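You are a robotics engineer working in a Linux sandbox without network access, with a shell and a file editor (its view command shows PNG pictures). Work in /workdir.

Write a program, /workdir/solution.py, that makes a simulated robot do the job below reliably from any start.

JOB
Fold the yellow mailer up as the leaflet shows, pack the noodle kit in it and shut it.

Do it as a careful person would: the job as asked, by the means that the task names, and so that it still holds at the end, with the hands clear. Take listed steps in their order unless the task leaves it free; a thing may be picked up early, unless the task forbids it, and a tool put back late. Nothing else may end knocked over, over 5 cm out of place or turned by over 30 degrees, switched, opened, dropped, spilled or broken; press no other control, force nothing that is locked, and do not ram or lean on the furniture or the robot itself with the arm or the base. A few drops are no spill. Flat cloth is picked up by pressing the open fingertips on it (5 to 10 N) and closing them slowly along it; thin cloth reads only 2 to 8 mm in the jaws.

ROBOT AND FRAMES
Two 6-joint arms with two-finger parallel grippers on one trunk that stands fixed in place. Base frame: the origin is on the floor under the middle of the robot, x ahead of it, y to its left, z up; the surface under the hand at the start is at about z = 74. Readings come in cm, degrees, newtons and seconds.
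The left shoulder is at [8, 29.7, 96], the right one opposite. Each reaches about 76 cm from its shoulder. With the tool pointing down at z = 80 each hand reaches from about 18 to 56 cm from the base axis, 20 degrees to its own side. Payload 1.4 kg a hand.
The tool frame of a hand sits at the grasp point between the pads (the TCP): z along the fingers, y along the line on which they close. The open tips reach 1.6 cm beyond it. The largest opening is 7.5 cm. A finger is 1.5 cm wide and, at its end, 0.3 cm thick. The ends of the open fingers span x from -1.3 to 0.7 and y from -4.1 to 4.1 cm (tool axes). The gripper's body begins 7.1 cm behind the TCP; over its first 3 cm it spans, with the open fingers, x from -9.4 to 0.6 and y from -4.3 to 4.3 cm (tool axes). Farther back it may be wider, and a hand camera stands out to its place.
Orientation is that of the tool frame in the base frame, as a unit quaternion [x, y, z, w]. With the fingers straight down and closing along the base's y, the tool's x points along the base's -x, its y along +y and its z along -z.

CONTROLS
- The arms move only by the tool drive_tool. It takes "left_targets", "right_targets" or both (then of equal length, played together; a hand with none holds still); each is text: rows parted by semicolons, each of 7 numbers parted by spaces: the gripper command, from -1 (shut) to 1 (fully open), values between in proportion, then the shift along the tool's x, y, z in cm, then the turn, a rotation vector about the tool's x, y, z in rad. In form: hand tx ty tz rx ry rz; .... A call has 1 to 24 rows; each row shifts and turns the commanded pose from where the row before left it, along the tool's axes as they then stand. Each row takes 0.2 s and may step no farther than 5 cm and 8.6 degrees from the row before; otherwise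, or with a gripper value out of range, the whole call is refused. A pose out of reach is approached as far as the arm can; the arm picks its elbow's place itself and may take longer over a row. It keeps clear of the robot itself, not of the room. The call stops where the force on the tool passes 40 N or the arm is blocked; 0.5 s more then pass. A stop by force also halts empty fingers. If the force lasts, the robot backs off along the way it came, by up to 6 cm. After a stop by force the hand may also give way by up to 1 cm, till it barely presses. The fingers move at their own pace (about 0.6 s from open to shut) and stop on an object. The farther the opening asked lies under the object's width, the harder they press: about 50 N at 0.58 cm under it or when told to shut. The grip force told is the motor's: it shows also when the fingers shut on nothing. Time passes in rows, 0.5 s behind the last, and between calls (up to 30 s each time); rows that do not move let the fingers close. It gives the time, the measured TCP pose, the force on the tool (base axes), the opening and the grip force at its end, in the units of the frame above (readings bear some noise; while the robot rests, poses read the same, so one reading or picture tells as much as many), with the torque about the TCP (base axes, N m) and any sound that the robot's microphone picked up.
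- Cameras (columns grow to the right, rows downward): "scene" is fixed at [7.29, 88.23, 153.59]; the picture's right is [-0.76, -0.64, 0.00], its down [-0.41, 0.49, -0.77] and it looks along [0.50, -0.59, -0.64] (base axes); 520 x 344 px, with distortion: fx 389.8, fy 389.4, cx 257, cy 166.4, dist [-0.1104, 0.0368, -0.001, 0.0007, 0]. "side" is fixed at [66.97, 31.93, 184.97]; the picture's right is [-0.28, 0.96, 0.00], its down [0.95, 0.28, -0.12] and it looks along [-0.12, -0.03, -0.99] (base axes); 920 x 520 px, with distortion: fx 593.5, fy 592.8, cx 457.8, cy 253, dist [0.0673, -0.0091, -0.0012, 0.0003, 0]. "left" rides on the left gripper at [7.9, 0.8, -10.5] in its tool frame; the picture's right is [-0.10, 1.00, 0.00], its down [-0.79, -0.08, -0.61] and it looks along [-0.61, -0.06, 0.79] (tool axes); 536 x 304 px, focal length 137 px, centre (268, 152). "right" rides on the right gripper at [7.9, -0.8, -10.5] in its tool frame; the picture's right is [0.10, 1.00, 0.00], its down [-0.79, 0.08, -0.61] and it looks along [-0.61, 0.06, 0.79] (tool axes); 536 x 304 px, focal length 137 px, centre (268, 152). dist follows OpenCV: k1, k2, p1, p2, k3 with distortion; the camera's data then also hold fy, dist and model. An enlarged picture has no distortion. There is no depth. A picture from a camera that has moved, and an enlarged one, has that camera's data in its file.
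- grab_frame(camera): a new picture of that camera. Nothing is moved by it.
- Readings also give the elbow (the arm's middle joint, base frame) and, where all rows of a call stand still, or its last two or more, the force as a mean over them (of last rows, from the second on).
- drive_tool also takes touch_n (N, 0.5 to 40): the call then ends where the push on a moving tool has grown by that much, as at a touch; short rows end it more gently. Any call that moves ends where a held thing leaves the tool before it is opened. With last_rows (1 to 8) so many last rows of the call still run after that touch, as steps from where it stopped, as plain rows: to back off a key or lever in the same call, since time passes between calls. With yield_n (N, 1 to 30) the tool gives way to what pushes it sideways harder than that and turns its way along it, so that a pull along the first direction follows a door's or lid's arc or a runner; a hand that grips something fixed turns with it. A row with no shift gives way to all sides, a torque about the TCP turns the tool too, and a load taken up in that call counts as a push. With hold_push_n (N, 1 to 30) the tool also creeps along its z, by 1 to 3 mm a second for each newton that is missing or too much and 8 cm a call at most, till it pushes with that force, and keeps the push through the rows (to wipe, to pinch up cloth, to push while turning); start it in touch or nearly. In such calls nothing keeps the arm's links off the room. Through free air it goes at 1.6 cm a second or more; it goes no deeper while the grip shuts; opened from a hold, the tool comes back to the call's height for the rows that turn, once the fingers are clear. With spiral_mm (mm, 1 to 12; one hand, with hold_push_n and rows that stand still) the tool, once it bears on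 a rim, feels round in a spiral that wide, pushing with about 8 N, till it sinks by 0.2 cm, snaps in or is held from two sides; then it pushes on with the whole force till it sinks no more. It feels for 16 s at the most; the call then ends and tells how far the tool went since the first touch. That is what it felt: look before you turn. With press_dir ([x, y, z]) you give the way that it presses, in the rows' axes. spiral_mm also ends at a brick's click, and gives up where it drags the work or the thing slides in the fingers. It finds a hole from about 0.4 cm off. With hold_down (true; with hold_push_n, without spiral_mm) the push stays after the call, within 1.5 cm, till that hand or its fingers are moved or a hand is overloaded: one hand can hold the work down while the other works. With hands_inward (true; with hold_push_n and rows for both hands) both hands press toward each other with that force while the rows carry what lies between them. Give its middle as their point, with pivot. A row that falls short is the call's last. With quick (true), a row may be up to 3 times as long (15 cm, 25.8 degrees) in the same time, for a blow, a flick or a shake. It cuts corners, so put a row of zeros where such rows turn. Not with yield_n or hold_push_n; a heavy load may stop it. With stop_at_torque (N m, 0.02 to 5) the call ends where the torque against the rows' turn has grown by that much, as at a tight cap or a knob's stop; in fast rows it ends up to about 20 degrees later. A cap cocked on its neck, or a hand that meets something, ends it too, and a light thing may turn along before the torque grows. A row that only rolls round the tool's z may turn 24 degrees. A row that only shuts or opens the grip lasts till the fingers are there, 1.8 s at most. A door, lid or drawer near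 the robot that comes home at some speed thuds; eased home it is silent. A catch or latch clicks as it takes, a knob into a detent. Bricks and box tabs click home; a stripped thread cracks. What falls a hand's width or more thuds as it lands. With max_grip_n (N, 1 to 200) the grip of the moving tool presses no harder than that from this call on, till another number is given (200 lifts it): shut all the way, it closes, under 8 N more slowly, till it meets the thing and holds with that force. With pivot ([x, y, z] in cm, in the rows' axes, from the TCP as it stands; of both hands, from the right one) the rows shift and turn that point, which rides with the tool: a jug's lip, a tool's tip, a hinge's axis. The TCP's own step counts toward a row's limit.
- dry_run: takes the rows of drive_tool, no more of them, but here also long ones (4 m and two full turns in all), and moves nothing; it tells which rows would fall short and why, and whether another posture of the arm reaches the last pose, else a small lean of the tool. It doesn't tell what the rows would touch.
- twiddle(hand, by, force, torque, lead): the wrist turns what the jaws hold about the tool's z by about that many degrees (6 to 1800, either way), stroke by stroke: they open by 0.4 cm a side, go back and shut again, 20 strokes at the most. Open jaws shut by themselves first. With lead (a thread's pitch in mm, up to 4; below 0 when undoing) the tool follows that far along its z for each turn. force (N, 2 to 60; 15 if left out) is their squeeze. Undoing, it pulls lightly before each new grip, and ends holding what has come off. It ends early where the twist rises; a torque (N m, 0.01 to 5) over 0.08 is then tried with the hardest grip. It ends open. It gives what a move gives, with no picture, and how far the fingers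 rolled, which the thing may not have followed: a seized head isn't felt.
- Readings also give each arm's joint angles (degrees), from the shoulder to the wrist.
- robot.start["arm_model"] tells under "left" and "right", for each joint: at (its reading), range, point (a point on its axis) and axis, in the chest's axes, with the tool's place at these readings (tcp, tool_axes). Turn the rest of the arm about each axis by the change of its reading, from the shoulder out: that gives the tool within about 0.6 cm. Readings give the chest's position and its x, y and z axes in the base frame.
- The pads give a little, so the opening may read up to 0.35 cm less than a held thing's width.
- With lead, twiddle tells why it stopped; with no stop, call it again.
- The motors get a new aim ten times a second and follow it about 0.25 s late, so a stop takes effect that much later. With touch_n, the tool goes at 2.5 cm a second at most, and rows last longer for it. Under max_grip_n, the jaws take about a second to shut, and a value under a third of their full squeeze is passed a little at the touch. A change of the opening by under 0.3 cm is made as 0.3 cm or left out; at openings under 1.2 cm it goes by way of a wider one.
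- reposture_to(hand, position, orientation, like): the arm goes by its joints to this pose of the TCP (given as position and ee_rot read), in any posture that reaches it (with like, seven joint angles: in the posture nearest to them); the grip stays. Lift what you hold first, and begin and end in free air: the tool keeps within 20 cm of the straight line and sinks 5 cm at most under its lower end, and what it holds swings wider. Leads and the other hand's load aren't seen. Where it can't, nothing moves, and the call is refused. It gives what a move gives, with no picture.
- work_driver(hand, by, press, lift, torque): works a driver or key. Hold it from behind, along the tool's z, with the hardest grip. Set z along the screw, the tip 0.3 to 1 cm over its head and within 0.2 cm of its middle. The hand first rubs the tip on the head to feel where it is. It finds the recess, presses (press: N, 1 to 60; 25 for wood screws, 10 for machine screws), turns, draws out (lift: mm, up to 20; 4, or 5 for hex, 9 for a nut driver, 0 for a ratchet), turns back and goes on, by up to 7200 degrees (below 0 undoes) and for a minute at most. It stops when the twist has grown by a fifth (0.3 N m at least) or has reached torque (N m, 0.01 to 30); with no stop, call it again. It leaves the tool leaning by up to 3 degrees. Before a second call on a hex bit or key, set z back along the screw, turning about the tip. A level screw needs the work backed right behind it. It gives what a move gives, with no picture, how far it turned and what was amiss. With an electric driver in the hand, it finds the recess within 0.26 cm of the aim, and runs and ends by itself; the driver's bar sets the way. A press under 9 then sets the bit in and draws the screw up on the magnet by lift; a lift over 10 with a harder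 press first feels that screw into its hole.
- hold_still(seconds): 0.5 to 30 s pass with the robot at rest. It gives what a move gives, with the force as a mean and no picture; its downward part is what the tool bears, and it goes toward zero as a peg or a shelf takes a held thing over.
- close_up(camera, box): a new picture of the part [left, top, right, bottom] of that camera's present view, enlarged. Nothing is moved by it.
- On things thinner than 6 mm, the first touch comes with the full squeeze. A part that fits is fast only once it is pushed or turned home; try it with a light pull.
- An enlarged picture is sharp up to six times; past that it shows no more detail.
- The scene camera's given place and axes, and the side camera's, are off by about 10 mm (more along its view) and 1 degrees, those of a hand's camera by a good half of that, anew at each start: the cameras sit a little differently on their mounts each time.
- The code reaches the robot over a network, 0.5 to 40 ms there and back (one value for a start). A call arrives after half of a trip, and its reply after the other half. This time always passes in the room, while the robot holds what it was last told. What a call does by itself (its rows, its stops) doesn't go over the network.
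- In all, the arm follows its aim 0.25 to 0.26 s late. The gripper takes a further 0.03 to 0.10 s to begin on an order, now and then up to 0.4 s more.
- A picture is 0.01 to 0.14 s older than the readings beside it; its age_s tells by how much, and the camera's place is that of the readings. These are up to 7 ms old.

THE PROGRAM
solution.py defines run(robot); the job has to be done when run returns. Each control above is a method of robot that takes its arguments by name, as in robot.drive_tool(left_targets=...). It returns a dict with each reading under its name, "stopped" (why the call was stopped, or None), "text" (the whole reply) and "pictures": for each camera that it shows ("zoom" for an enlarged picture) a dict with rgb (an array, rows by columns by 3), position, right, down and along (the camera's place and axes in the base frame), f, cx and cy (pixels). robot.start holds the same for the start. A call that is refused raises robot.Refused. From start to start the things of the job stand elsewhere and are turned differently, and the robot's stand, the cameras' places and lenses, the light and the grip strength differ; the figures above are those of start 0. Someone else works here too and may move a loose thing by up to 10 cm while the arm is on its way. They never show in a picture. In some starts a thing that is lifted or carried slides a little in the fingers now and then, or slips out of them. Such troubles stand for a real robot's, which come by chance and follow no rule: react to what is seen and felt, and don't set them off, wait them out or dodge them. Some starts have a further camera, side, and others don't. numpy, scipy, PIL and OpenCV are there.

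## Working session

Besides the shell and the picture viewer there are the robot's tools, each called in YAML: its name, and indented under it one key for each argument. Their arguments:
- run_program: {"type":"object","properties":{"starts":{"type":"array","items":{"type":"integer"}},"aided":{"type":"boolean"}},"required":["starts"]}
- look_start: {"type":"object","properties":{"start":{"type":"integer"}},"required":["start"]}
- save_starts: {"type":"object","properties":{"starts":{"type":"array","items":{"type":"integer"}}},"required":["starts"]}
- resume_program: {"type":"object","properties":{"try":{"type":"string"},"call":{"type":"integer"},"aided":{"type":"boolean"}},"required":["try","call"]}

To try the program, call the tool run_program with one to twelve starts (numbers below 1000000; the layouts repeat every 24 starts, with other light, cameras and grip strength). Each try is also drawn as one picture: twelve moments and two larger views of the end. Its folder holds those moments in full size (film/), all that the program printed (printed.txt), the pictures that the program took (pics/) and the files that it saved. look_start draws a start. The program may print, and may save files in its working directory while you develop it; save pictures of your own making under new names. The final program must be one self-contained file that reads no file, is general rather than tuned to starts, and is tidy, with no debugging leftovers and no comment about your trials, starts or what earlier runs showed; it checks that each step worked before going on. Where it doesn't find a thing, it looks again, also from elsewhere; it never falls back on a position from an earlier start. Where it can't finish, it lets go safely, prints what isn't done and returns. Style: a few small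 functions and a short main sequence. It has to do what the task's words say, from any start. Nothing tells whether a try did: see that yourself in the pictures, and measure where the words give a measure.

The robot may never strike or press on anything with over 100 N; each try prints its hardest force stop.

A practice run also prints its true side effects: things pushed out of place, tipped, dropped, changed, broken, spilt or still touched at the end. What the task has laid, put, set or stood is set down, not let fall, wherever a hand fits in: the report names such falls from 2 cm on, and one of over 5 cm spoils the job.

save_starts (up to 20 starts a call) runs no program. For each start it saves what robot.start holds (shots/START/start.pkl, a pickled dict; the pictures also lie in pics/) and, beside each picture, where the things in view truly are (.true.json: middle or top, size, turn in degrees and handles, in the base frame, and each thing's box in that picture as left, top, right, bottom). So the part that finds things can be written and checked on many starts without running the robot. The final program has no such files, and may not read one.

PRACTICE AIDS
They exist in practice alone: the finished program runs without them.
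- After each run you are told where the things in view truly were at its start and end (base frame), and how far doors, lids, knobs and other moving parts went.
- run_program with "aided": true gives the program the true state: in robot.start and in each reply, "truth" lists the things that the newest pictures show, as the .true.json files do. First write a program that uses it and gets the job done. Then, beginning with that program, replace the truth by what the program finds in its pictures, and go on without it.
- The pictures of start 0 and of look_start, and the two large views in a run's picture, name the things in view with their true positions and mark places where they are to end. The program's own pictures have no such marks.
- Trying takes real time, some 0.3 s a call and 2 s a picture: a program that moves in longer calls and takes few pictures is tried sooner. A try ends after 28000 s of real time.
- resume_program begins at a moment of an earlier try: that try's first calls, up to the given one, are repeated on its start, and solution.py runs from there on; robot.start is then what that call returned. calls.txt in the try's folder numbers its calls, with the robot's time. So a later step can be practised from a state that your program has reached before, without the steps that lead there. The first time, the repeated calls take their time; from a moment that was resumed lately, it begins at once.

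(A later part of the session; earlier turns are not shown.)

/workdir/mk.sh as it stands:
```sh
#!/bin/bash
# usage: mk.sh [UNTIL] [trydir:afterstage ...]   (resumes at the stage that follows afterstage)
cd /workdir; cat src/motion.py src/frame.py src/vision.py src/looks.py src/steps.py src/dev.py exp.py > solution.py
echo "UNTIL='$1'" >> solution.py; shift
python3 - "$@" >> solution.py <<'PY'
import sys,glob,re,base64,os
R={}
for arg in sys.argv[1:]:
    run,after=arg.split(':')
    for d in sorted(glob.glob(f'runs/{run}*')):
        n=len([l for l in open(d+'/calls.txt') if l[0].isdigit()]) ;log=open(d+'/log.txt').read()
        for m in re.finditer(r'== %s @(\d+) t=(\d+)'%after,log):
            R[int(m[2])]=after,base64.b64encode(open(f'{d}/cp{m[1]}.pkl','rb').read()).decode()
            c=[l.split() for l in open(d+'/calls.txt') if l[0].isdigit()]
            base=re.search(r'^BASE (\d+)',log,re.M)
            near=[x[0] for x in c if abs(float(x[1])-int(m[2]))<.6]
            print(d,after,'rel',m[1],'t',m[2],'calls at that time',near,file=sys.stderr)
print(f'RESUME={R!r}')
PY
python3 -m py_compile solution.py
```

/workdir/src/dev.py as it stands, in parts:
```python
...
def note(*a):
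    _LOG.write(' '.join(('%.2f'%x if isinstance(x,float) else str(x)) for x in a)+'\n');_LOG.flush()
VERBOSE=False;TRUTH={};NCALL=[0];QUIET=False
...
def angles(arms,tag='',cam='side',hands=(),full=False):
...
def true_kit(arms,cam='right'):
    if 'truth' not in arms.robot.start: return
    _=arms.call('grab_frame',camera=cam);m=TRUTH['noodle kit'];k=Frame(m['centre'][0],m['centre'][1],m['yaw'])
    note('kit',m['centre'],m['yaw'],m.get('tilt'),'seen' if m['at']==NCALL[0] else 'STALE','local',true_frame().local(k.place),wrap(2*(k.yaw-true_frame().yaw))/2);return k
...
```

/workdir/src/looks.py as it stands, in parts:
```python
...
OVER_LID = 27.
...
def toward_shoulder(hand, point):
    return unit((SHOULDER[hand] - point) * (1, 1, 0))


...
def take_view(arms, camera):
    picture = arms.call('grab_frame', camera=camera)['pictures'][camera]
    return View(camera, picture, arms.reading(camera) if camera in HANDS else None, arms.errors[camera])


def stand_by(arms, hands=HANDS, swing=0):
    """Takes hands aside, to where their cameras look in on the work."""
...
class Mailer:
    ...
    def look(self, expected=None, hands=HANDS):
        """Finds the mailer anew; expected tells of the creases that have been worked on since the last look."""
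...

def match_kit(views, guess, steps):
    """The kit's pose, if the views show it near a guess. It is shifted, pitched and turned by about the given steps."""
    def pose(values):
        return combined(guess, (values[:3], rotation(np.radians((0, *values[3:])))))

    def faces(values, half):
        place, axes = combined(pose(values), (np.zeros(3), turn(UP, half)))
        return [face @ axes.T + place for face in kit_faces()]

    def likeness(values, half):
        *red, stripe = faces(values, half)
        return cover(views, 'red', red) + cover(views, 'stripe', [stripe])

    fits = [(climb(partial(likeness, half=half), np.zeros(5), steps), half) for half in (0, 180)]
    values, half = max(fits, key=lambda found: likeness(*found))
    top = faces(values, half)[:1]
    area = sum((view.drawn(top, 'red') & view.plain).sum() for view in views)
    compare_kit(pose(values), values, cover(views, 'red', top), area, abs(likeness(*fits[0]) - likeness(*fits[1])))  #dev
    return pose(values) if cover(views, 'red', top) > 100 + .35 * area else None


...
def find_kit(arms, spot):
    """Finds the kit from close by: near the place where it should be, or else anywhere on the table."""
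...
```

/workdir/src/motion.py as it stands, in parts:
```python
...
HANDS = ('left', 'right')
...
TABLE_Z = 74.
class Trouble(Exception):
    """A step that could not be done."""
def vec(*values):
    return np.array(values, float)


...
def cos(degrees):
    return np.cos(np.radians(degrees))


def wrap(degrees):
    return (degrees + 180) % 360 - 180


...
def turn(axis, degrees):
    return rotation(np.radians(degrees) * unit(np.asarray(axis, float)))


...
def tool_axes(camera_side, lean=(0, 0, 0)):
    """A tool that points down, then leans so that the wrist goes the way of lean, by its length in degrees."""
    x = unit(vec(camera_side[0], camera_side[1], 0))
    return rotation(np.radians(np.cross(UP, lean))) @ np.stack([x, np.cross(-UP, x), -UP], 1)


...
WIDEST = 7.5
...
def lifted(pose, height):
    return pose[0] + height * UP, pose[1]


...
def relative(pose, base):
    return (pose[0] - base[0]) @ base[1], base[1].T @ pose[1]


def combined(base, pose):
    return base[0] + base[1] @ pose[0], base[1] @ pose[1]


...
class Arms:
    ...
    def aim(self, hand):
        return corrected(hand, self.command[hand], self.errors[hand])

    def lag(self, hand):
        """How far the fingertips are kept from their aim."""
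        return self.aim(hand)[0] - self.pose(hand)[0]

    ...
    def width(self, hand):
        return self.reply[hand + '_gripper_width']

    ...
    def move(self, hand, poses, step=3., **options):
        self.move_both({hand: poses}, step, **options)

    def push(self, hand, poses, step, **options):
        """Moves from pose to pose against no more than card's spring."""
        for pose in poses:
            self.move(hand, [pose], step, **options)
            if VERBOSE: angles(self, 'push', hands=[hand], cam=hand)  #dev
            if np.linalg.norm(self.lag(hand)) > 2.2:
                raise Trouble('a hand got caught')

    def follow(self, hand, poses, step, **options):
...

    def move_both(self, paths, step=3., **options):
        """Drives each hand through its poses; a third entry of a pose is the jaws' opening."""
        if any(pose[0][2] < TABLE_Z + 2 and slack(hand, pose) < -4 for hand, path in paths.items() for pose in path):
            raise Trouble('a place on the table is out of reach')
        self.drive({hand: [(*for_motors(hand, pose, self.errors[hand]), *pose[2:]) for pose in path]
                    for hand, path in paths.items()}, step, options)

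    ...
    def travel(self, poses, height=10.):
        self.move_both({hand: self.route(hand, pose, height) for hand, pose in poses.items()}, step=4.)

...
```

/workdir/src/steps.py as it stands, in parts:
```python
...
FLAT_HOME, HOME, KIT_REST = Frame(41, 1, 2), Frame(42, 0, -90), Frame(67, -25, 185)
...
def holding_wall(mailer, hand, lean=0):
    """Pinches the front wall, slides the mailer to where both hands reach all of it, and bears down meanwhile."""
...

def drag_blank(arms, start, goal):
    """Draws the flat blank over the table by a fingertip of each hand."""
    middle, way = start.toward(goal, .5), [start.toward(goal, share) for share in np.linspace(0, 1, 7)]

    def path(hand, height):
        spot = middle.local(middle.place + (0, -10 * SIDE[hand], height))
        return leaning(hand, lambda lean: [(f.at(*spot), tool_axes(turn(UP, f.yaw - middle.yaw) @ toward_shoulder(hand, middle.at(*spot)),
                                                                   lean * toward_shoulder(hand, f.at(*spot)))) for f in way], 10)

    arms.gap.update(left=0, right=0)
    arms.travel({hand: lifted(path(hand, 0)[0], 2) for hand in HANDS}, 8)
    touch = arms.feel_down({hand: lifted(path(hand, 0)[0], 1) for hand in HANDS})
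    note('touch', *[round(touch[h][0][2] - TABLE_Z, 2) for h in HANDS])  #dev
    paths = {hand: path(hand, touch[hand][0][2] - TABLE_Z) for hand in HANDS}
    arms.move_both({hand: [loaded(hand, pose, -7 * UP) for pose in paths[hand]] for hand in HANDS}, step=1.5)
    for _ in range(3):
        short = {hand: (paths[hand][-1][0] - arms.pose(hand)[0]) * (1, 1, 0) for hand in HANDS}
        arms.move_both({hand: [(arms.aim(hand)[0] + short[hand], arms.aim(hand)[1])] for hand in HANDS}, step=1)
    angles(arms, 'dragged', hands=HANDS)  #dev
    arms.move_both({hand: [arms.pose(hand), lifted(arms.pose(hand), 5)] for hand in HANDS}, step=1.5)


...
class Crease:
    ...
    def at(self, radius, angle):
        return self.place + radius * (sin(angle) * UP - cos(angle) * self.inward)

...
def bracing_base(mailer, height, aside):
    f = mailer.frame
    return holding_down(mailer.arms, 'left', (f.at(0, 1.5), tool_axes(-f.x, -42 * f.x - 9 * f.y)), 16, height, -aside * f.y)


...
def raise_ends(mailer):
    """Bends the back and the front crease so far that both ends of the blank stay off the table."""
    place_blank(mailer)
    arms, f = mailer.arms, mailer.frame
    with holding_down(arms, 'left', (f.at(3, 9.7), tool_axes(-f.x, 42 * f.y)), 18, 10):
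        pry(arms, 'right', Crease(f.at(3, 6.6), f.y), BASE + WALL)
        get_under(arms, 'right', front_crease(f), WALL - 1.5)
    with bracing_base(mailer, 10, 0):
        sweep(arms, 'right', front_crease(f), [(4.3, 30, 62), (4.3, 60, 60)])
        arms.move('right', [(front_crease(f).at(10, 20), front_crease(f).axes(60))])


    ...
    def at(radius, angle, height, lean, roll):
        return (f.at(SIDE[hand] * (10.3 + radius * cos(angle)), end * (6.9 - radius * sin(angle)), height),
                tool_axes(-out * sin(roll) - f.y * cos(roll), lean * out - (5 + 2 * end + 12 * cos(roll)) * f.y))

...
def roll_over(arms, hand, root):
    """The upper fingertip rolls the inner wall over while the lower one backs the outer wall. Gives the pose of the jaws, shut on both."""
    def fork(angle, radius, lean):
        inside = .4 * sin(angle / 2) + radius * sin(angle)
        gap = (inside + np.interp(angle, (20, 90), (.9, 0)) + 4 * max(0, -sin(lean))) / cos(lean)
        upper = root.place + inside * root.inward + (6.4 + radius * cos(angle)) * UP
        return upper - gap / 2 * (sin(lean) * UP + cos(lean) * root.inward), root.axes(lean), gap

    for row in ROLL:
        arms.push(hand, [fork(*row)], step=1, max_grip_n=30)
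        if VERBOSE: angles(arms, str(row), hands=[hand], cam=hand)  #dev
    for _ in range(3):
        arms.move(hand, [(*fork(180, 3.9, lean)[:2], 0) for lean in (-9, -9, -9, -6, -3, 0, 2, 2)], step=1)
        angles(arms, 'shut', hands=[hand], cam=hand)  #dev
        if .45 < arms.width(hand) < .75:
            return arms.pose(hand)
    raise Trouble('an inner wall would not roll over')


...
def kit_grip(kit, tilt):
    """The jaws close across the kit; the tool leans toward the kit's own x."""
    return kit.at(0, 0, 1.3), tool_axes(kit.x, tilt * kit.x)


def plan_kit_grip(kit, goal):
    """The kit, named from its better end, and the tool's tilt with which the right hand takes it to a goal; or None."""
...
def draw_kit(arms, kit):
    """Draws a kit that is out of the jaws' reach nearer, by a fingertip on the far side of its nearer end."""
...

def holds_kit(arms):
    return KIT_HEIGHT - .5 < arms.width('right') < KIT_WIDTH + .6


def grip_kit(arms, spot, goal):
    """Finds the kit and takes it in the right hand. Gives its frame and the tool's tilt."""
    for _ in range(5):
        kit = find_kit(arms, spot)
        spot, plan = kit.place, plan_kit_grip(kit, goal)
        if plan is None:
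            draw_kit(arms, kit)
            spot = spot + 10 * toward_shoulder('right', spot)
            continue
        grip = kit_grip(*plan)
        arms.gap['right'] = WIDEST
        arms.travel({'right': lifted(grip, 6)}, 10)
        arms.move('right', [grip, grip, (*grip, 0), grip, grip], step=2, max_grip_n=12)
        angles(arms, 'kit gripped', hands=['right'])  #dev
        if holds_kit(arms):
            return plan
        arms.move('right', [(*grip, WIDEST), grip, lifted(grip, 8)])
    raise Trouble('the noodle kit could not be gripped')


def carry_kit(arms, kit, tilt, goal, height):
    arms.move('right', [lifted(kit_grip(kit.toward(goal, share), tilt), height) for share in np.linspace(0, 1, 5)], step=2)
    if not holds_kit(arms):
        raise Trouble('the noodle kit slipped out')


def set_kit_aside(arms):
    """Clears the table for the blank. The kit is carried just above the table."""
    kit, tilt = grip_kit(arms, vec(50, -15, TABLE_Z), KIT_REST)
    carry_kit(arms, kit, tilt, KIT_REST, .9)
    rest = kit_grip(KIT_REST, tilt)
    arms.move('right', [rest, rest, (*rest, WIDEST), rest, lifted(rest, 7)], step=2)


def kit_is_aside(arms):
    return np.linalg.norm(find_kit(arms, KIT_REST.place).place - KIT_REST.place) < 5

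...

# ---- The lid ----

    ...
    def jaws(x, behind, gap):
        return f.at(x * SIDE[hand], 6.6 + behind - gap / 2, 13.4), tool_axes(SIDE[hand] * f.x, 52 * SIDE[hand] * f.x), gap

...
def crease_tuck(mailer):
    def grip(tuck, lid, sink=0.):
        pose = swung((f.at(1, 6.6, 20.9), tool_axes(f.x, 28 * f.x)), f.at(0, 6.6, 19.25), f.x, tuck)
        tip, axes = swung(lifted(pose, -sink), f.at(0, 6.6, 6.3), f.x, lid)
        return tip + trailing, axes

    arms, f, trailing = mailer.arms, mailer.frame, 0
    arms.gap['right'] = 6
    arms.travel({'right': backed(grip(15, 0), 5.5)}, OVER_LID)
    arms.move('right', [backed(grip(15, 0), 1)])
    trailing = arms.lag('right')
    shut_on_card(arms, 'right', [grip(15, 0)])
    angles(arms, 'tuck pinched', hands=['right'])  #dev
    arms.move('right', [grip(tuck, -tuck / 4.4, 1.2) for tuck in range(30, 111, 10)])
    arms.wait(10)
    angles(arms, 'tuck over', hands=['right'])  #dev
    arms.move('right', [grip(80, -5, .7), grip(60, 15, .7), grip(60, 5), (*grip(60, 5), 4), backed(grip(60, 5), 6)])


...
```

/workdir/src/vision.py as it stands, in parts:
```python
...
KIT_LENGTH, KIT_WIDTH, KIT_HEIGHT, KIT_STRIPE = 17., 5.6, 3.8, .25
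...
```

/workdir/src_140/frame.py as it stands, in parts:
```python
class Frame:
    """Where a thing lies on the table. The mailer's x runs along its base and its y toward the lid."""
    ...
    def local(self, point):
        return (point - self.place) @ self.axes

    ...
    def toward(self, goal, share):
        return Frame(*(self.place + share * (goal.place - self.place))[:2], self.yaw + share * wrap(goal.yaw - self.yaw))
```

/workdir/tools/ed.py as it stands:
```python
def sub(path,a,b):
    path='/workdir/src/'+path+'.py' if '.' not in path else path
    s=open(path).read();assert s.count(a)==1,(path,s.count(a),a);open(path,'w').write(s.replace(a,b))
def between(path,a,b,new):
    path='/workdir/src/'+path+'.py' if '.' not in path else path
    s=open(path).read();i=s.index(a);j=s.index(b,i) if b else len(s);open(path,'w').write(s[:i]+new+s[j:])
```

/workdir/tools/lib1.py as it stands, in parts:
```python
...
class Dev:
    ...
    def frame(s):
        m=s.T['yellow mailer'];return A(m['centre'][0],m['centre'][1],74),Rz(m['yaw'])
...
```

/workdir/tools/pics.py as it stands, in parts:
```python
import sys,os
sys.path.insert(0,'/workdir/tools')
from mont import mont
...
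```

```bash
cd /workdir && cp -r src src_145 && cat > /tmp/e1.py <<'E'
import sys;sys.path.insert(0,'/workdir/tools')
from ed import *
sub('steps',"(f.at(0, 1.5), tool_axes(-f.x, -42 * f.x - 9 * f.y))","(f.at(0, 1.8), tool_axes(-f.x, -38 * f.x - 8 * f.y))")
sub('steps',"        if VERBOSE: angles(arms, str(row), hands=[hand], cam=hand)  #dev\n","        angles(arms, str(row), hands=[hand], cam=hand)  #dev\n")
sub('steps','''def drag_blank(arms, start, goal):''','''def bring_home(mailer):
    """Slides the tray back if it has strayed. Gives its frame."""
    f = mailer.frame
    if np.linalg.norm(f.place - HOME.place) > 3.5 or abs(wrap(f.yaw - HOME.yaw)) > 10:
        with holding_wall(mailer, 'left' if f.place[1] > 0 else 'right'):
            pass
        mailer.look()
    return mailer.frame


def drag_blank(arms, start, goal):''')
sub('motion','''    def move_both(self''','''    def lower(self, hand, pose):
        """Goes to a pose slowly. Tells whether it got there before it touched something."""
        with suppress(Trouble):
            self.move(hand, [pose], step=.5, touch_n=12)
            return True
        return False

    def move_both(self''')
between('steps','def holds_kit(arms):','# ---- The lid ----','''def holds_kit(arms):
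    return KIT_HEIGHT - .5 < arms.width('right') < KIT_WIDTH + .6


def grip_kit(arms, spot, goal):
    """Finds the kit and takes it in the right hand. Gives its frame and the tool's tilt."""
    for _ in range(6):
        kit = find_kit(arms, spot)
        spot, plan = kit.place, plan_kit_grip(kit, goal)
        if plan is None:
            draw_kit(arms, kit)
            spot = spot + 10 * toward_shoulder('right', spot)
            continue
        grip = kit_grip(*plan)
        arms.gap['right'] = WIDEST
        arms.travel({'right': lifted(grip, 5)}, 10)
        if arms.lower('right', grip):
            arms.move('right', [grip, (*grip, 0), grip, grip], step=2, max_grip_n=12)
            angles(arms, 'kit gripped', hands=['right'])  #dev
            if holds_kit(arms):
                return plan
        leave_kit(arms)
    raise Trouble('the noodle kit could not be gripped')


def leave_kit(arms):
    pose = arms.aim('right')
    arms.move('right', [pose, (*lifted(pose, .1), WIDEST), lifted(pose, .1), lifted(pose, 10.5)], step=1.5)


def carry_kit(arms, kit, tilt, goal, height):
    arms.move('right', [lifted(kit_grip(kit.toward(goal, share), tilt), height) for share in np.linspace(0, 1, 5)], step=2)


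def set_kit_aside(arms):
    """Clears the table for the blank. The kit is carried just above the table."""
    kit, tilt = grip_kit(arms, vec(50, -15, TABLE_Z), KIT_REST)
    carry_kit(arms, kit, tilt, KIT_REST, .9)
    arms.lower('right', kit_grip(KIT_REST, tilt))
    leave_kit(arms)


def kit_is_aside(arms):
    return np.linalg.norm(find_kit(arms, KIT_REST.place).place - KIT_REST.place) < 5


def seen_hold(arms, hold):
    """The tool's pose in the frame of the held kit, which may have slid a little in the jaws."""
    guess = combined(arms.pose('right'), relative((np.zeros(3), np.eye(3)), hold))
    kit = holds_kit(arms) and match_kit([take_view(arms, 'right')], guess, (1, 0, 1, 8, 0), .2)
    if not kit or np.linalg.norm(kit[0] - guess[0]) > 3 or kit[1][:, 2] @ guess[1][:, 2] < cos(15):
        raise Trouble('the noodle kit has slipped')
    return relative(arms.pose('right'), kit)


def lower_into_tray(mailer, hold):
    """Takes the held kit in over the right side and down, with an eye on both the kit and the mailer."""
    def held_at(along, height):
        f = mailer.frame
        return combined((f.at(along, -.3, height), turn(f.x, 8) @ f.axes), seen)

    arms, seen = mailer.arms, hold
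    for along in (24, -.4, -.4):
        mailer.look(hands=['left'])
        arms.move('right', [lifted(arms.aim('right'), max(0, TABLE_Z + 8 - arms.aim('right')[0][2])), held_at(along, 8.3)], step=2)
        seen = seen_hold(arms, hold)
    if not arms.lower('right', held_at(-.4, 1.5)):
        raise Trouble('the noodle kit does not go in')
    angles(arms, 'kit over', hands=['right']);true_kit(arms)  #dev
    seen_hold(arms, hold)
    arms.lower('right', held_at(-.4, .3))


def pack_kit(mailer):
    arms, f = mailer.arms, bring_home(mailer)
    beside = Frame(*f.at(24, -1)[:2], f.yaw)
    kit, tilt = grip_kit(arms, KIT_REST.place, beside)
    carry_kit(arms, kit, tilt, beside, .9 if np.linalg.norm(kit.place - f.place) > 18 else 8)
    try:
        lower_into_tray(mailer, relative(kit_grip(kit, tilt), (kit.place, kit.axes)))
    except Trouble as trouble:
        note('  trouble, kit goes back:', trouble)  #dev
        arms.travel({'right': lifted(kit_grip(beside, tilt), 8)}, 15 if f.local(arms.aim('right')[0])[0] < 20 else 0)
        arms.lower('right', kit_grip(beside, tilt))
    leave_kit(arms)
    angles(arms, 'kit in', hands=['right']);true_kit(arms)  #dev


def kit_is_packed(mailer):
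    arms, f = mailer.arms, mailer.look()
    for lean in (4, 18):
        arms.travel({'right': (f.at(0, -1.5, 13), tool_axes(f.x, lean * f.x - 10 * f.y))}, OVER_LID)
        kit = match_kit([take_view(arms, 'right')], (f.at(0, -.5), f.axes), (1, 1.5, 1, 8, 6))
        if kit and (np.abs(f.local(kit[0])) < (2.5, 4.5, 1.6)).all():
            stand_by(arms)
            return True
    return False


''')
sub('looks','''def match_kit(views, guess, steps):
    """The kit's pose, if the views show it near a guess. It is shifted, pitched and turned by about the given steps."""''',
'''def match_kit(views, guess, steps, least=.35):
    """The kit's pose, if the views show the least share of its red top near a guess.
    The guess is shifted, pitched and turned by about the given steps."""''')
sub('looks','> 100 + .35 * area','> 100 + least * area')
sub('steps','''    arms, f = mailer.arms, mailer.frame
    arms.gap.update(left=6, right=6)''','''    arms, f = mailer.arms, bring_home(mailer)
    arms.gap.update(left=6, right=6)''')
sub('steps',"arms, f, trailing = mailer.arms, mailer.frame, 0","arms, f, trailing = mailer.arms, bring_home(mailer), 0")
sub('steps','''    arms, f = mailer.arms, mailer.frame
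    hinge, lid, tuck''','''    arms, f = mailer.arms, bring_home(mailer) if mailer.folds.get('lid', 0) < 20 else mailer.frame
    hinge, lid, tuck''')
sub('motion',"            if np.linalg.norm(self.lag(hand)) > 2.2:\n","            if np.linalg.norm(self.lag(hand)) > 2.2:\n                angles(self, 'CAUGHT', hands=HANDS, cam=hand)  #dev\n")
E
python3 /tmp/e1.py && ./mk.sh none
```

```text
(no output)
```

run_program:
  starts: [14,18,31,16,25,26,27,28,30,32,33,34]
  aided: true

```text
start 14: the program ran to its end; ended at 1253 s after 682 calls; force stops 0; side effects: none; picture: runs/146_start14/film.png
truly, at the start (base frame, cm): yellow mailer middle [46.1, 30.4, 74.1], turned -142.0 degrees; noodle kit middle [44.3, -13.4, 75.9], turned -52.0 degrees; yellow mailer inside top [46.4, 30.1, 74.2], turned -142.0 degrees; yellow mailer right front ear middle [29.8, 29.8, 74.1], turned to -0.0 degrees (shut 90.0, open 0.0); yellow mailer right outer wall middle [35.3, 22.0, 74.1], turned to 0.0 degrees (shut 90.0, open 0.0); yellow mailer right wall top middle [32.6, 20.0, 74.1], turned to 0.0 degrees (shut 90.0, open 0.0); yellow mailer front wall middle [40.2, 38.1, 74.1], turned to 0.0 degrees (shut 90.0, open 0.0); yellow mailer right inner wall middle [30.0, 18.0, 74.1], turned to 0.0 degrees (shut 90.0, open 0.0); yellow mailer right back ear middle [41.4, 14.7, 74.1], turned to 0.0 degrees (shut 90.0, open 0.0); yellow mailer right lid wing middle [48.5, 7.6, 74.1], turned to 0.0 degrees (shut 90.0, open 0.0); yellow mailer back wall middle [52.1, 22.7, 74.1], turned to -0.0 degrees (shut 90.0, open 0.0); yellow mailer left front ear middle [50.8, 46.1, 74.1], turned to -0.0 degrees (shut 90.0, open 0.0); yellow mailer left outer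 wall middle [57.0, 38.8, 74.1], turned to 0.0 degrees (shut 90.0, open 0.0); yellow mailer left wall top middle [59.6, 40.8, 74.1], turned to 0.0 degrees (shut 90.0, open 0.0); yellow mailer lid middle [57.9, 15.2, 74.1], turned to 0.0 degrees (shut 90.0, open 0.0); yellow mailer left back ear middle [62.5, 31.0, 74.1], turned to 0.0 degrees (shut 90.0, open 0.0)
truly, at the end (base frame, cm): yellow mailer middle [43.3, -0.1, 74.1], turned -92.0 degrees; noodle kit middle [42.8, 0.0, 76.1], turned 89.0 degrees; yellow mailer inside top [43.7, -0.1, 74.2], turned -92.0 degrees; yellow mailer left wall top middle [43.6, 10.3, 80.3], turned to 87.4 degrees (shut 90.0, open 0.0); yellow mailer right wall top middle [43.0, -10.4, 80.3], turned to 87.8 degrees (shut 90.0, open 0.0); yellow mailer left outer wall middle [43.6, 10.5, 77.2], turned to 89.6 degrees (shut 90.0, open 0.0); yellow mailer left lid wing middle [43.5, 9.7, 77.7], turned to 89.4 degrees (shut 90.0, open 0.0); yellow mailer right outer wall middle [42.9, -10.7, 77.2], turned to 89.6 degrees (shut 90.0, open 0.0); yellow mailer right lid wing middle [42.9, -9.8, 77.7], turned to 90.1 degrees (shut 90.0, open 0.0); yellow mailer right inner wall middle [43.0, -10.2, 77.3], turned to 91.6 degrees (shut 90.0, open 0.0); yellow mailer lid middle [43.3, -0.1, 80.1], turned to 91.5 degrees (shut 90.0, open 0.0); yellow mailer back wall middle [49.8, -0.3, 77.2], turned to 90.3 degrees (shut 90.0, open 0.0); yellow mailer tuck flap middle [36.9, 0.1, 77.1], turned to 88.1 degrees (shut 90.0, open 0.0); yellow mailer front wall middle [36.6, 0.1, 77.2], turned to 89.4 degrees (shut 90.0, open 0.0)
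truly, parts that move: yellow mailer right front ear turns from 90 (shut) to 0 (open) degrees: -0 at the start, -11.3 to 151.9 on the way, 89.6 at the end; yellow mailer right outer wall turns from 90 (shut) to 0 (open) degrees: 0 at the start, 0 to 90.5 on the way, 89.6 at the end; yellow mailer right wall top turns from 90 (shut) to 0 (open) degrees: 0 at the start, -0.1 to 103.3 on the way, 87.8 at the end; yellow mailer front wall turns from 90 (shut) to 0 (open) degrees: 0 at the start, 0 to 143.5 on the way, 89.4 at the end; yellow mailer right inner wall turns from 90 (shut) to 0 (open) degrees: 0 at the start, -0.1 to 107.3 on the way, 91.6 at the end; yellow mailer right back ear turns from 90 (shut) to 0 (open) degrees: 0 at the start, -27 to 155.5 on the way, 89.6 at the end; yellow mailer right lid wing turns from 90 (shut) to 0 (open) degrees: 0 at the start, -16.6 to 152.1 on the way, 90.1 at the end; yellow mailer back wall turns from 90 (shut) to 0 (open) degrees: -0 at the start, -0 to 148.9 on the way, 90.3 at the end
The noodle kit is packed and the mailer is shut.

start 18: the program ran to its end; ended at 1278 s after 693 calls; force stops 0; side effects: none; picture: runs/146_start18/film.png
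truly, at the start (base frame, cm): yellow mailer middle [41.1, 21.1, 74.1], turned -108.0 degrees; noodle kit middle [53.3, -15.8, 75.9], turned -18.0 degrees; yellow mailer inside top [41.5, 21.0, 74.2], turned -108.0 degrees; yellow mailer front wall middle [31.9, 24.0, 74.1], turned to 0.0 degrees (shut 90.0, open 0.0); yellow mailer left front ear middle [36.0, 36.7, 74.1], turned to -0.0 degrees (shut 90.0, open 0.0); yellow mailer left outer wall middle [45.2, 34.1, 74.1], turned to 0.0 degrees (shut 90.0, open 0.0); yellow mailer left wall top middle [46.2, 37.3, 74.1], turned to 0.0 degrees (shut 90.0, open 0.0); yellow mailer right front ear middle [28.0, 11.3, 74.1], turned to -0.0 degrees (shut 90.0, open 0.0); yellow mailer back wall middle [50.3, 18.2, 74.1], turned to -0.0 degrees (shut 90.0, open 0.0); yellow mailer right outer wall middle [37.0, 8.0, 74.1], turned to 0.0 degrees (shut 90.0, open 0.0); yellow mailer left inner wall middle [47.2, 40.5, 74.1], turned to 0.0 degrees (shut 90.0, open 0.0); yellow mailer left back ear middle [54.2, 30.9, 74.1], turned to 0.0 degrees (shut 90.0, open 0.0); yellow mailer right wall top middle [35.9, 4.9, 74.1], turned to 0.0 degrees (shut 90.0, open 0.0); yellow mailer right back ear middle [46.2, 5.5, 74.1], turned to 0.0 degrees (shut 90.0, open 0.0); yellow mailer right inner wall middle [35.0, 1.7, 74.1], turned to 0.0 degrees (shut 90.0, open 0.0); yellow mailer lid middle [59.5, 15.3, 74.1], turned to 0.0 degrees (shut 90.0, open 0.0)
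truly, at the end (base frame, cm): yellow mailer middle [43.6, 0.4, 74.1], turned -90.0 degrees; noodle kit middle [42.7, 1.0, 76.1], turned 91.0 degrees; yellow mailer inside top [44.0, 0.4, 74.2], turned -90.0 degrees; yellow mailer left wall top middle [43.5, 10.8, 80.3], turned to 87.8 degrees (shut 90.0, open 0.0); yellow mailer right wall top middle [43.6, -10.0, 80.3], turned to 87.6 degrees (shut 90.0, open 0.0); yellow mailer left outer wall middle [43.5, 11.0, 77.2], turned to 89.6 degrees (shut 90.0, open 0.0); yellow mailer left lid wing middle [43.4, 10.2, 77.7], turned to 89.1 degrees (shut 90.0, open 0.0); yellow mailer left inner wall middle [43.5, 10.5, 77.3], turned to 91.5 degrees (shut 90.0, open 0.0); yellow mailer right outer wall middle [43.6, -10.2, 77.2], turned to 89.6 degrees (shut 90.0, open 0.0); yellow mailer right lid wing middle [43.5, -9.4, 77.7], turned to 89.1 degrees (shut 90.0, open 0.0); yellow mailer right inner wall middle [43.6, -9.7, 77.3], turned to 91.7 degrees (shut 90.0, open 0.0); yellow mailer lid middle [43.6, 0.4, 80.1], turned to 91.5 degrees (shut 90.0, open 0.0); yellow mailer back wall middle [50.1, 0.4, 77.2], turned to 90.3 degrees (shut 90.0, open 0.0); yellow mailer tuck flap middle [37.2, 0.4, 77.1], turned to 88.1 degrees (shut 90.0, open 0.0); yellow mailer front wall middle [36.9, 0.4, 77.2], turned to 89.4 degrees (shut 90.0, open 0.0)
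truly, parts that move: yellow mailer front wall turns from 90 (shut) to 0 (open) degrees: 0 at the start, 0 to 139.6 on the way, 89.4 at the end; yellow mailer left front ear turns from 90 (shut) to 0 (open) degrees: -0 at the start, -4 to 152.2 on the way, 89.6 at the end; yellow mailer left outer wall turns from 90 (shut) to 0 (open) degrees: 0 at the start, 0 to 90.4 on the way, 89.6 at the end; yellow mailer left wall top turns from 90 (shut) to 0 (open) degrees: 0 at the start, 0 to 103.9 on the way, 87.8 at the end; yellow mailer right front ear turns from 90 (shut) to 0 (open) degrees: -0 at the start, -4 to 151.8 on the way, 89.6 at the end; yellow mailer back wall turns from 90 (shut) to 0 (open) degrees: -0 at the start, -0 to 148.5 on the way, 90.3 at the end; yellow mailer right outer wall turns from 90 (shut) to 0 (open) degrees: 0 at the start, -0.1 to 90.4 on the way, 89.6 at the end; yellow mailer left inner wall turns from 90 (shut) to 0 (open) degrees: 0 at the start, 0 to 107.9 on the way, 91.5 at the end
The noodle kit is packed and the mailer is shut.

start 31: the program ran to its end; ended at 1284 s after 692 calls; force stops 0; side effects: none; picture: runs/146_start31/film.png
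truly, at the start (base frame, cm): yellow mailer middle [45.9, 27.1, 74.1], turned -62.0 degrees; noodle kit middle [55.8, -16.2, 75.9], turned -62.0 degrees; yellow mailer inside top [46.2, 27.2, 74.2], turned -62.0 degrees; yellow mailer front wall middle [37.3, 22.5, 74.1], turned to 0.0 degrees (shut 90.0, open 0.0); yellow mailer left front ear middle [31.1, 34.3, 74.1], turned to -0.0 degrees (shut 90.0, open 0.0); yellow mailer left outer wall middle [39.4, 39.1, 74.1], turned to 0.0 degrees (shut 90.0, open 0.0); yellow mailer left wall top middle [37.8, 42.1, 74.1], turned to 0.0 degrees (shut 90.0, open 0.0); yellow mailer left inner wall middle [36.2, 45.0, 74.1], turned to 0.0 degrees (shut 90.0, open 0.0); yellow mailer right front ear middle [43.7, 10.8, 74.1], turned to -0.0 degrees (shut 90.0, open 0.0); yellow mailer right outer wall middle [52.3, 15.0, 74.1], turned to 0.0 degrees (shut 90.0, open 0.0); yellow mailer back wall middle [54.4, 31.7, 74.1], turned to -0.0 degrees (shut 90.0, open 0.0); yellow mailer left back ear middle [48.0, 43.3, 74.1], turned to 0.0 degrees (shut 90.0, open 0.0); yellow mailer right wall top middle [53.9, 12.1, 74.1], turned to 0.0 degrees (shut 90.0, open 0.0); yellow mailer right inner wall middle [55.5, 9.2, 74.1], turned to 0.0 degrees (shut 90.0, open 0.0); yellow mailer right back ear middle [60.6, 19.9, 74.1], turned to 0.0 degrees (shut 90.0, open 0.0); yellow mailer lid middle [62.8, 36.2, 74.1], turned to 0.0 degrees (shut 90.0, open 0.0)
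truly, at the end (base frame, cm): yellow mailer middle [43.2, -0.4, 74.1], turned -91.0 degrees; noodle kit middle [42.9, -0.5, 76.1], turned 89.0 degrees; yellow mailer inside top [43.6, -0.4, 74.2], turned -91.0 degrees; yellow mailer left lid wing middle [48.1, 11.0, 87.0], turned to 41.6 degrees (shut 90.0, open 0.0); yellow mailer right lid wing middle [46.9, -10.2, 87.0], turned to 90.7 degrees (shut 90.0, open 0.0); yellow mailer right wall top middle [43.0, -10.8, 80.3], turned to 87.5 degrees (shut 90.0, open 0.0); yellow mailer left wall top middle [43.4, 10.0, 80.3], turned to 87.6 degrees (shut 90.0, open 0.0); yellow mailer right outer wall middle [43.0, -11.0, 77.2], turned to 89.6 degrees (shut 90.0, open 0.0); yellow mailer left outer wall middle [43.4, 10.2, 77.2], turned to 89.6 degrees (shut 90.0, open 0.0); yellow mailer right inner wall middle [43.0, -10.5, 77.3], turned to 91.9 degrees (shut 90.0, open 0.0); yellow mailer left inner wall middle [43.3, 9.7, 77.3], turned to 91.7 degrees (shut 90.0, open 0.0); yellow mailer tuck flap middle [49.2, -0.5, 96.1], turned to -0.4 degrees (shut 90.0, open 0.0); yellow mailer lid middle [49.5, -0.5, 86.8], turned to 0.6 degrees (shut 90.0, open 0.0); yellow mailer back wall middle [49.7, -0.5, 77.2], turned to 91.0 degrees (shut 90.0, open 0.0); yellow mailer front wall middle [36.5, -0.3, 77.2], turned to 89.2 degrees (shut 90.0, open 0.0)
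truly, parts that move: yellow mailer front wall turns from 90 (shut) to 0 (open) degrees: 0 at the start, 0 to 144.3 on the way, 89.2 at the end; yellow mailer left front ear turns from 90 (shut) to 0 (open) degrees: -0 at the start, -12.9 to 152 on the way, 89.6 at the end; yellow mailer left outer wall turns from 90 (shut) to 0 (open) degrees: 0 at the start, -0.2 to 90.5 on the way, 89.6 at the end; yellow mailer left wall top turns from 90 (shut) to 0 (open) degrees: 0 at the start, -0.1 to 103.5 on the way, 87.6 at the end; yellow mailer left inner wall turns from 90 (shut) to 0 (open) degrees: 0 at the start, -0.1 to 109.3 on the way, 91.7 at the end; yellow mailer right front ear turns from 90 (shut) to 0 (open) degrees: -0 at the start, -12.9 to 150.5 on the way, 89.6 at the end; yellow mailer right outer wall turns from 90 (shut) to 0 (open) degrees: 0 at the start, 0 to 90.5 on the way, 89.6 at the end; yellow mailer back wall turns from 90 (shut) to 0 (open) degrees: -0 at the start, -0 to 145.5 on the way, 91 at the end
The job is not finished; not folded: left wing.

start 16: the program ran to its end; ended at 1519 s after 908 calls; force stops 0; side effects: none; picture: runs/146_start16/film.png
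truly, at the start (base frame, cm): yellow mailer middle [40.9, 16.6, 74.1], turned -71.0 degrees; noodle kit middle [43.7, -33.7, 75.9], turned 136.0 degrees; yellow mailer inside top [41.3, 16.8, 74.2], turned -71.0 degrees; yellow mailer front wall middle [31.8, 13.4, 74.1], turned to 0.0 degrees (shut 90.0, open 0.0); yellow mailer right front ear middle [36.4, 0.9, 74.1], turned to -0.0 degrees (shut 90.0, open 0.0); yellow mailer left front ear middle [27.5, 26.0, 74.1], turned to -0.0 degrees (shut 90.0, open 0.0); yellow mailer right outer wall middle [45.5, 3.7, 74.1], turned to 0.0 degrees (shut 90.0, open 0.0); yellow mailer left outer wall middle [36.4, 29.5, 74.1], turned to 0.0 degrees (shut 90.0, open 0.0); yellow mailer right wall top middle [46.6, 0.6, 74.1], turned to 0.0 degrees (shut 90.0, open 0.0); yellow mailer left wall top middle [35.3, 32.7, 74.1], turned to 0.0 degrees (shut 90.0, open 0.0); yellow mailer back wall middle [50.1, 19.8, 74.1], turned to -0.0 degrees (shut 90.0, open 0.0); yellow mailer right inner wall middle [47.7, -2.5, 74.1], turned to 0.0 degrees (shut 90.0, open 0.0); yellow mailer left inner wall middle [34.2, 35.8, 74.1], turned to 0.0 degrees (shut 90.0, open 0.0); yellow mailer right back ear middle [54.4, 7.2, 74.1], turned to 0.0 degrees (shut 90.0, open 0.0); yellow mailer left back ear middle [45.5, 32.3, 74.1], turned to 0.0 degrees (shut 90.0, open 0.0); yellow mailer lid middle [59.1, 23.0, 74.1], turned to 0.0 degrees (shut 90.0, open 0.0)
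truly, at the end (base frame, cm): yellow mailer middle [43.8, 0.4, 74.1], turned -93.0 degrees; noodle kit middle [43.4, 1.0, 76.1], turned -91.0 degrees; yellow mailer inside top [44.2, 0.4, 74.2], turned -93.0 degrees; yellow mailer left wall top middle [44.3, 10.8, 80.3], turned to 87.8 degrees (shut 90.0, open 0.0); yellow mailer right wall top middle [43.3, -9.9, 80.3], turned to 88.0 degrees (shut 90.0, open 0.0); yellow mailer left outer wall middle [44.3, 11.0, 77.2], turned to 89.6 degrees (shut 90.0, open 0.0); yellow mailer left lid wing middle [44.2, 10.2, 77.7], turned to 89.1 degrees (shut 90.0, open 0.0); yellow mailer right outer wall middle [43.3, -10.1, 77.2], turned to 89.6 degrees (shut 90.0, open 0.0); yellow mailer right lid wing middle [43.2, -9.3, 77.7], turned to 90.8 degrees (shut 90.0, open 0.0); yellow mailer lid middle [43.8, 0.4, 80.1], turned to 91.5 degrees (shut 90.0, open 0.0); yellow mailer front wall middle [37.1, 0.8, 77.2], turned to 89.4 degrees (shut 90.0, open 0.0); yellow mailer tuck flap middle [37.4, 0.8, 77.1], turned to 88.1 degrees (shut 90.0, open 0.0); yellow mailer back wall middle [50.3, 0.1, 77.2], turned to 90.3 degrees (shut 90.0, open 0.0); leaflet middle [81.8, 45.7, 87.3], turned -90.0 degrees
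truly, parts that move: yellow mailer front wall turns from 90 (shut) to 0 (open) degrees: 0 at the start, 0 to 143.3 on the way, 89.4 at the end; yellow mailer right front ear turns from 90 (shut) to 0 (open) degrees: -0 at the start, -10.9 to 151.6 on the way, 89.6 at the end; yellow mailer left front ear turns from 90 (shut) to 0 (open) degrees: -0 at the start, -10.9 to 151.7 on the way, 89.6 at the end; yellow mailer right outer wall turns from 90 (shut) to 0 (open) degrees: 0 at the start, 0 to 90.4 on the way, 89.6 at the end; yellow mailer left outer wall turns from 90 (shut) to 0 (open) degrees: 0 at the start, 0 to 91 on the way, 89.6 at the end; yellow mailer right wall top turns from 90 (shut) to 0 (open) degrees: 0 at the start, 0 to 103.6 on the way, 88 at the end; yellow mailer left wall top turns from 90 (shut) to 0 (open) degrees: 0 at the start, -0.9 to 103.5 on the way, 87.8 at the end; yellow mailer back wall turns from 90 (shut) to 0 (open) degrees: -0 at the start, -0 to 148.5 on the way, 90.3 at the end
The noodle kit is packed and the mailer is shut.

start 25: the program ran to its end; ended at 1085 s after 580 calls; force stops 0; side effects: none; picture: runs/146_start25/film.png
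truly, at the start (base frame, cm): yellow mailer middle [51.2, 14.7, 74.1], turned 30.0 degrees; noodle kit middle [54.0, -11.8, 75.9], turned -44.0 degrees; yellow mailer inside top [51.0, 15.1, 74.2], turned 30.0 degrees; yellow mailer left back ear middle [35.0, 16.4, 74.1], turned to 0.0 degrees (shut 90.0, open 0.0); yellow mailer left lid wing middle [31.0, 25.6, 74.1], turned to 0.0 degrees (shut 90.0, open 0.0); yellow mailer left wall top middle [36.5, 6.2, 74.1], turned to 0.0 degrees (shut 90.0, open 0.0); yellow mailer left inner wall middle [33.7, 4.6, 74.1], turned to -0.0 degrees (shut 90.0, open 0.0); yellow mailer left outer wall middle [39.4, 7.9, 74.1], turned to -0.0 degrees (shut 90.0, open 0.0); yellow mailer back wall middle [46.4, 23.1, 74.1], turned to -0.0 degrees (shut 90.0, open 0.0); yellow mailer lid middle [41.6, 31.4, 74.1], turned to 0.0 degrees (shut 90.0, open 0.0); yellow mailer left front ear middle [44.5, -0.2, 74.1], turned to -0.0 degrees (shut 90.0, open 0.0); yellow mailer tuck flap middle [37.0, 39.5, 74.1], turned to 0.0 degrees (shut 90.0, open 0.0); yellow mailer front wall middle [56.1, 6.4, 74.1], turned to 0.0 degrees (shut 90.0, open 0.0); yellow mailer right lid wing middle [52.0, 37.7, 74.1], turned to 0.0 degrees (shut 90.0, open 0.0); yellow mailer right back ear middle [58.0, 29.7, 74.1], turned to 0.0 degrees (shut 90.0, open 0.0); yellow mailer right outer wall middle [63.1, 21.6, 74.1], turned to 0.0 degrees (shut 90.0, open 0.0)
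truly, at the end (base frame, cm): yellow mailer middle [43.2, 0.3, 74.1], turned -92.0 degrees; noodle kit middle [43.0, 0.1, 76.1], turned 89.0 degrees; yellow mailer inside top [43.6, 0.3, 74.2], turned -92.0 degrees; yellow mailer left wall top middle [43.6, 10.7, 80.3], turned to 87.8 degrees (shut 90.0, open 0.0); yellow mailer right wall top middle [42.9, -10.0, 80.3], turned to 87.5 degrees (shut 90.0, open 0.0); yellow mailer left outer wall middle [43.6, 10.9, 77.2], turned to 89.6 degrees (shut 90.0, open 0.0); yellow mailer left lid wing middle [43.5, 10.1, 77.7], turned to 89.1 degrees (shut 90.0, open 0.0); yellow mailer right outer wall middle [42.9, -10.3, 77.2], turned to 89.6 degrees (shut 90.0, open 0.0); yellow mailer right lid wing middle [42.8, -9.4, 77.7], turned to 90.4 degrees (shut 90.0, open 0.0); yellow mailer right inner wall middle [42.9, -9.7, 77.3], turned to 91.8 degrees (shut 90.0, open 0.0); yellow mailer lid middle [43.3, 0.3, 80.1], turned to 91.5 degrees (shut 90.0, open 0.0); yellow mailer tuck flap middle [36.8, 0.6, 77.1], turned to 88.1 degrees (shut 90.0, open 0.0); yellow mailer front wall middle [36.6, 0.6, 77.2], turned to 89.4 degrees (shut 90.0, open 0.0)
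truly, parts that move: yellow mailer left back ear turns from 90 (shut) to 0 (open) degrees: 0 at the start, -27.7 to 156.7 on the way, 89.6 at the end; yellow mailer left lid wing turns from 90 (shut) to 0 (open) degrees: 0 at the start, -17 to 149.7 on the way, 89.1 at the end; yellow mailer left wall top turns from 90 (shut) to 0 (open) degrees: 0 at the start, -0.2 to 103.4 on the way, 87.8 at the end; yellow mailer left inner wall turns from 90 (shut) to 0 (open) degrees: -0 at the start, -0 to 108.9 on the way, 91.5 at the end; yellow mailer left outer wall turns from 90 (shut) to 0 (open) degrees: -0 at the start, -0.3 to 90.5 on the way, 89.6 at the end; yellow mailer back wall turns from 90 (shut) to 0 (open) degrees: -0 at the start, -0 to 150 on the way, 91.2 at the end; yellow mailer lid turns from 90 (shut) to 0 (open) degrees: 0 at the start, -8.6 to 91.5 on the way, 91.5 at the end; yellow mailer left front ear turns from 90 (shut) to 0 (open) degrees: -0 at the start, -10.6 to 151 on the way, 89.6 at the end
The noodle kit is packed and the mailer is shut.

start 26: the program ran to its end; ended at 692 s after 420 calls; force stops 0; side effects: none; picture: runs/146_start26/film.png
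truly, at the start (base frame, cm): yellow mailer middle [46.1, 30.6, 74.1], turned 26.0 degrees; noodle kit middle [48.4, -11.9, 75.9], turned -155.0 degrees; yellow mailer inside top [45.9, 31.0, 74.2], turned 26.0 degrees; yellow mailer left back ear middle [29.9, 33.5, 74.1], turned to 0.0 degrees (shut 90.0, open 0.0); yellow mailer left lid wing middle [26.7, 43.0, 74.1], turned to 0.0 degrees (shut 90.0, open 0.0); yellow mailer left outer wall middle [33.7, 24.7, 74.1], turned to -0.0 degrees (shut 90.0, open 0.0); yellow mailer left wall top middle [30.7, 23.3, 74.1], turned to -0.0 degrees (shut 90.0, open 0.0); yellow mailer left inner wall middle [27.8, 21.8, 74.1], turned to -0.0 degrees (shut 90.0, open 0.0); yellow mailer back wall middle [41.9, 39.4, 74.1], turned to -0.0 degrees (shut 90.0, open 0.0); yellow mailer lid middle [37.7, 48.0, 74.1], turned to 0.0 degrees (shut 90.0, open 0.0); yellow mailer left front ear middle [38.2, 16.3, 74.1], turned to -0.0 degrees (shut 90.0, open 0.0); yellow mailer tuck flap middle [33.7, 56.4, 74.1], turned to 0.0 degrees (shut 90.0, open 0.0); yellow mailer front wall middle [50.3, 21.9, 74.1], turned to 0.0 degrees (shut 90.0, open 0.0); yellow mailer right lid wing middle [48.5, 53.5, 74.1], turned to 0.0 degrees (shut 90.0, open 0.0); yellow mailer right back ear middle [53.9, 45.0, 74.1], turned to 0.0 degrees (shut 90.0, open 0.0); yellow mailer right outer wall middle [58.4, 36.6, 74.1], turned to 0.0 degrees (shut 90.0, open 0.0)
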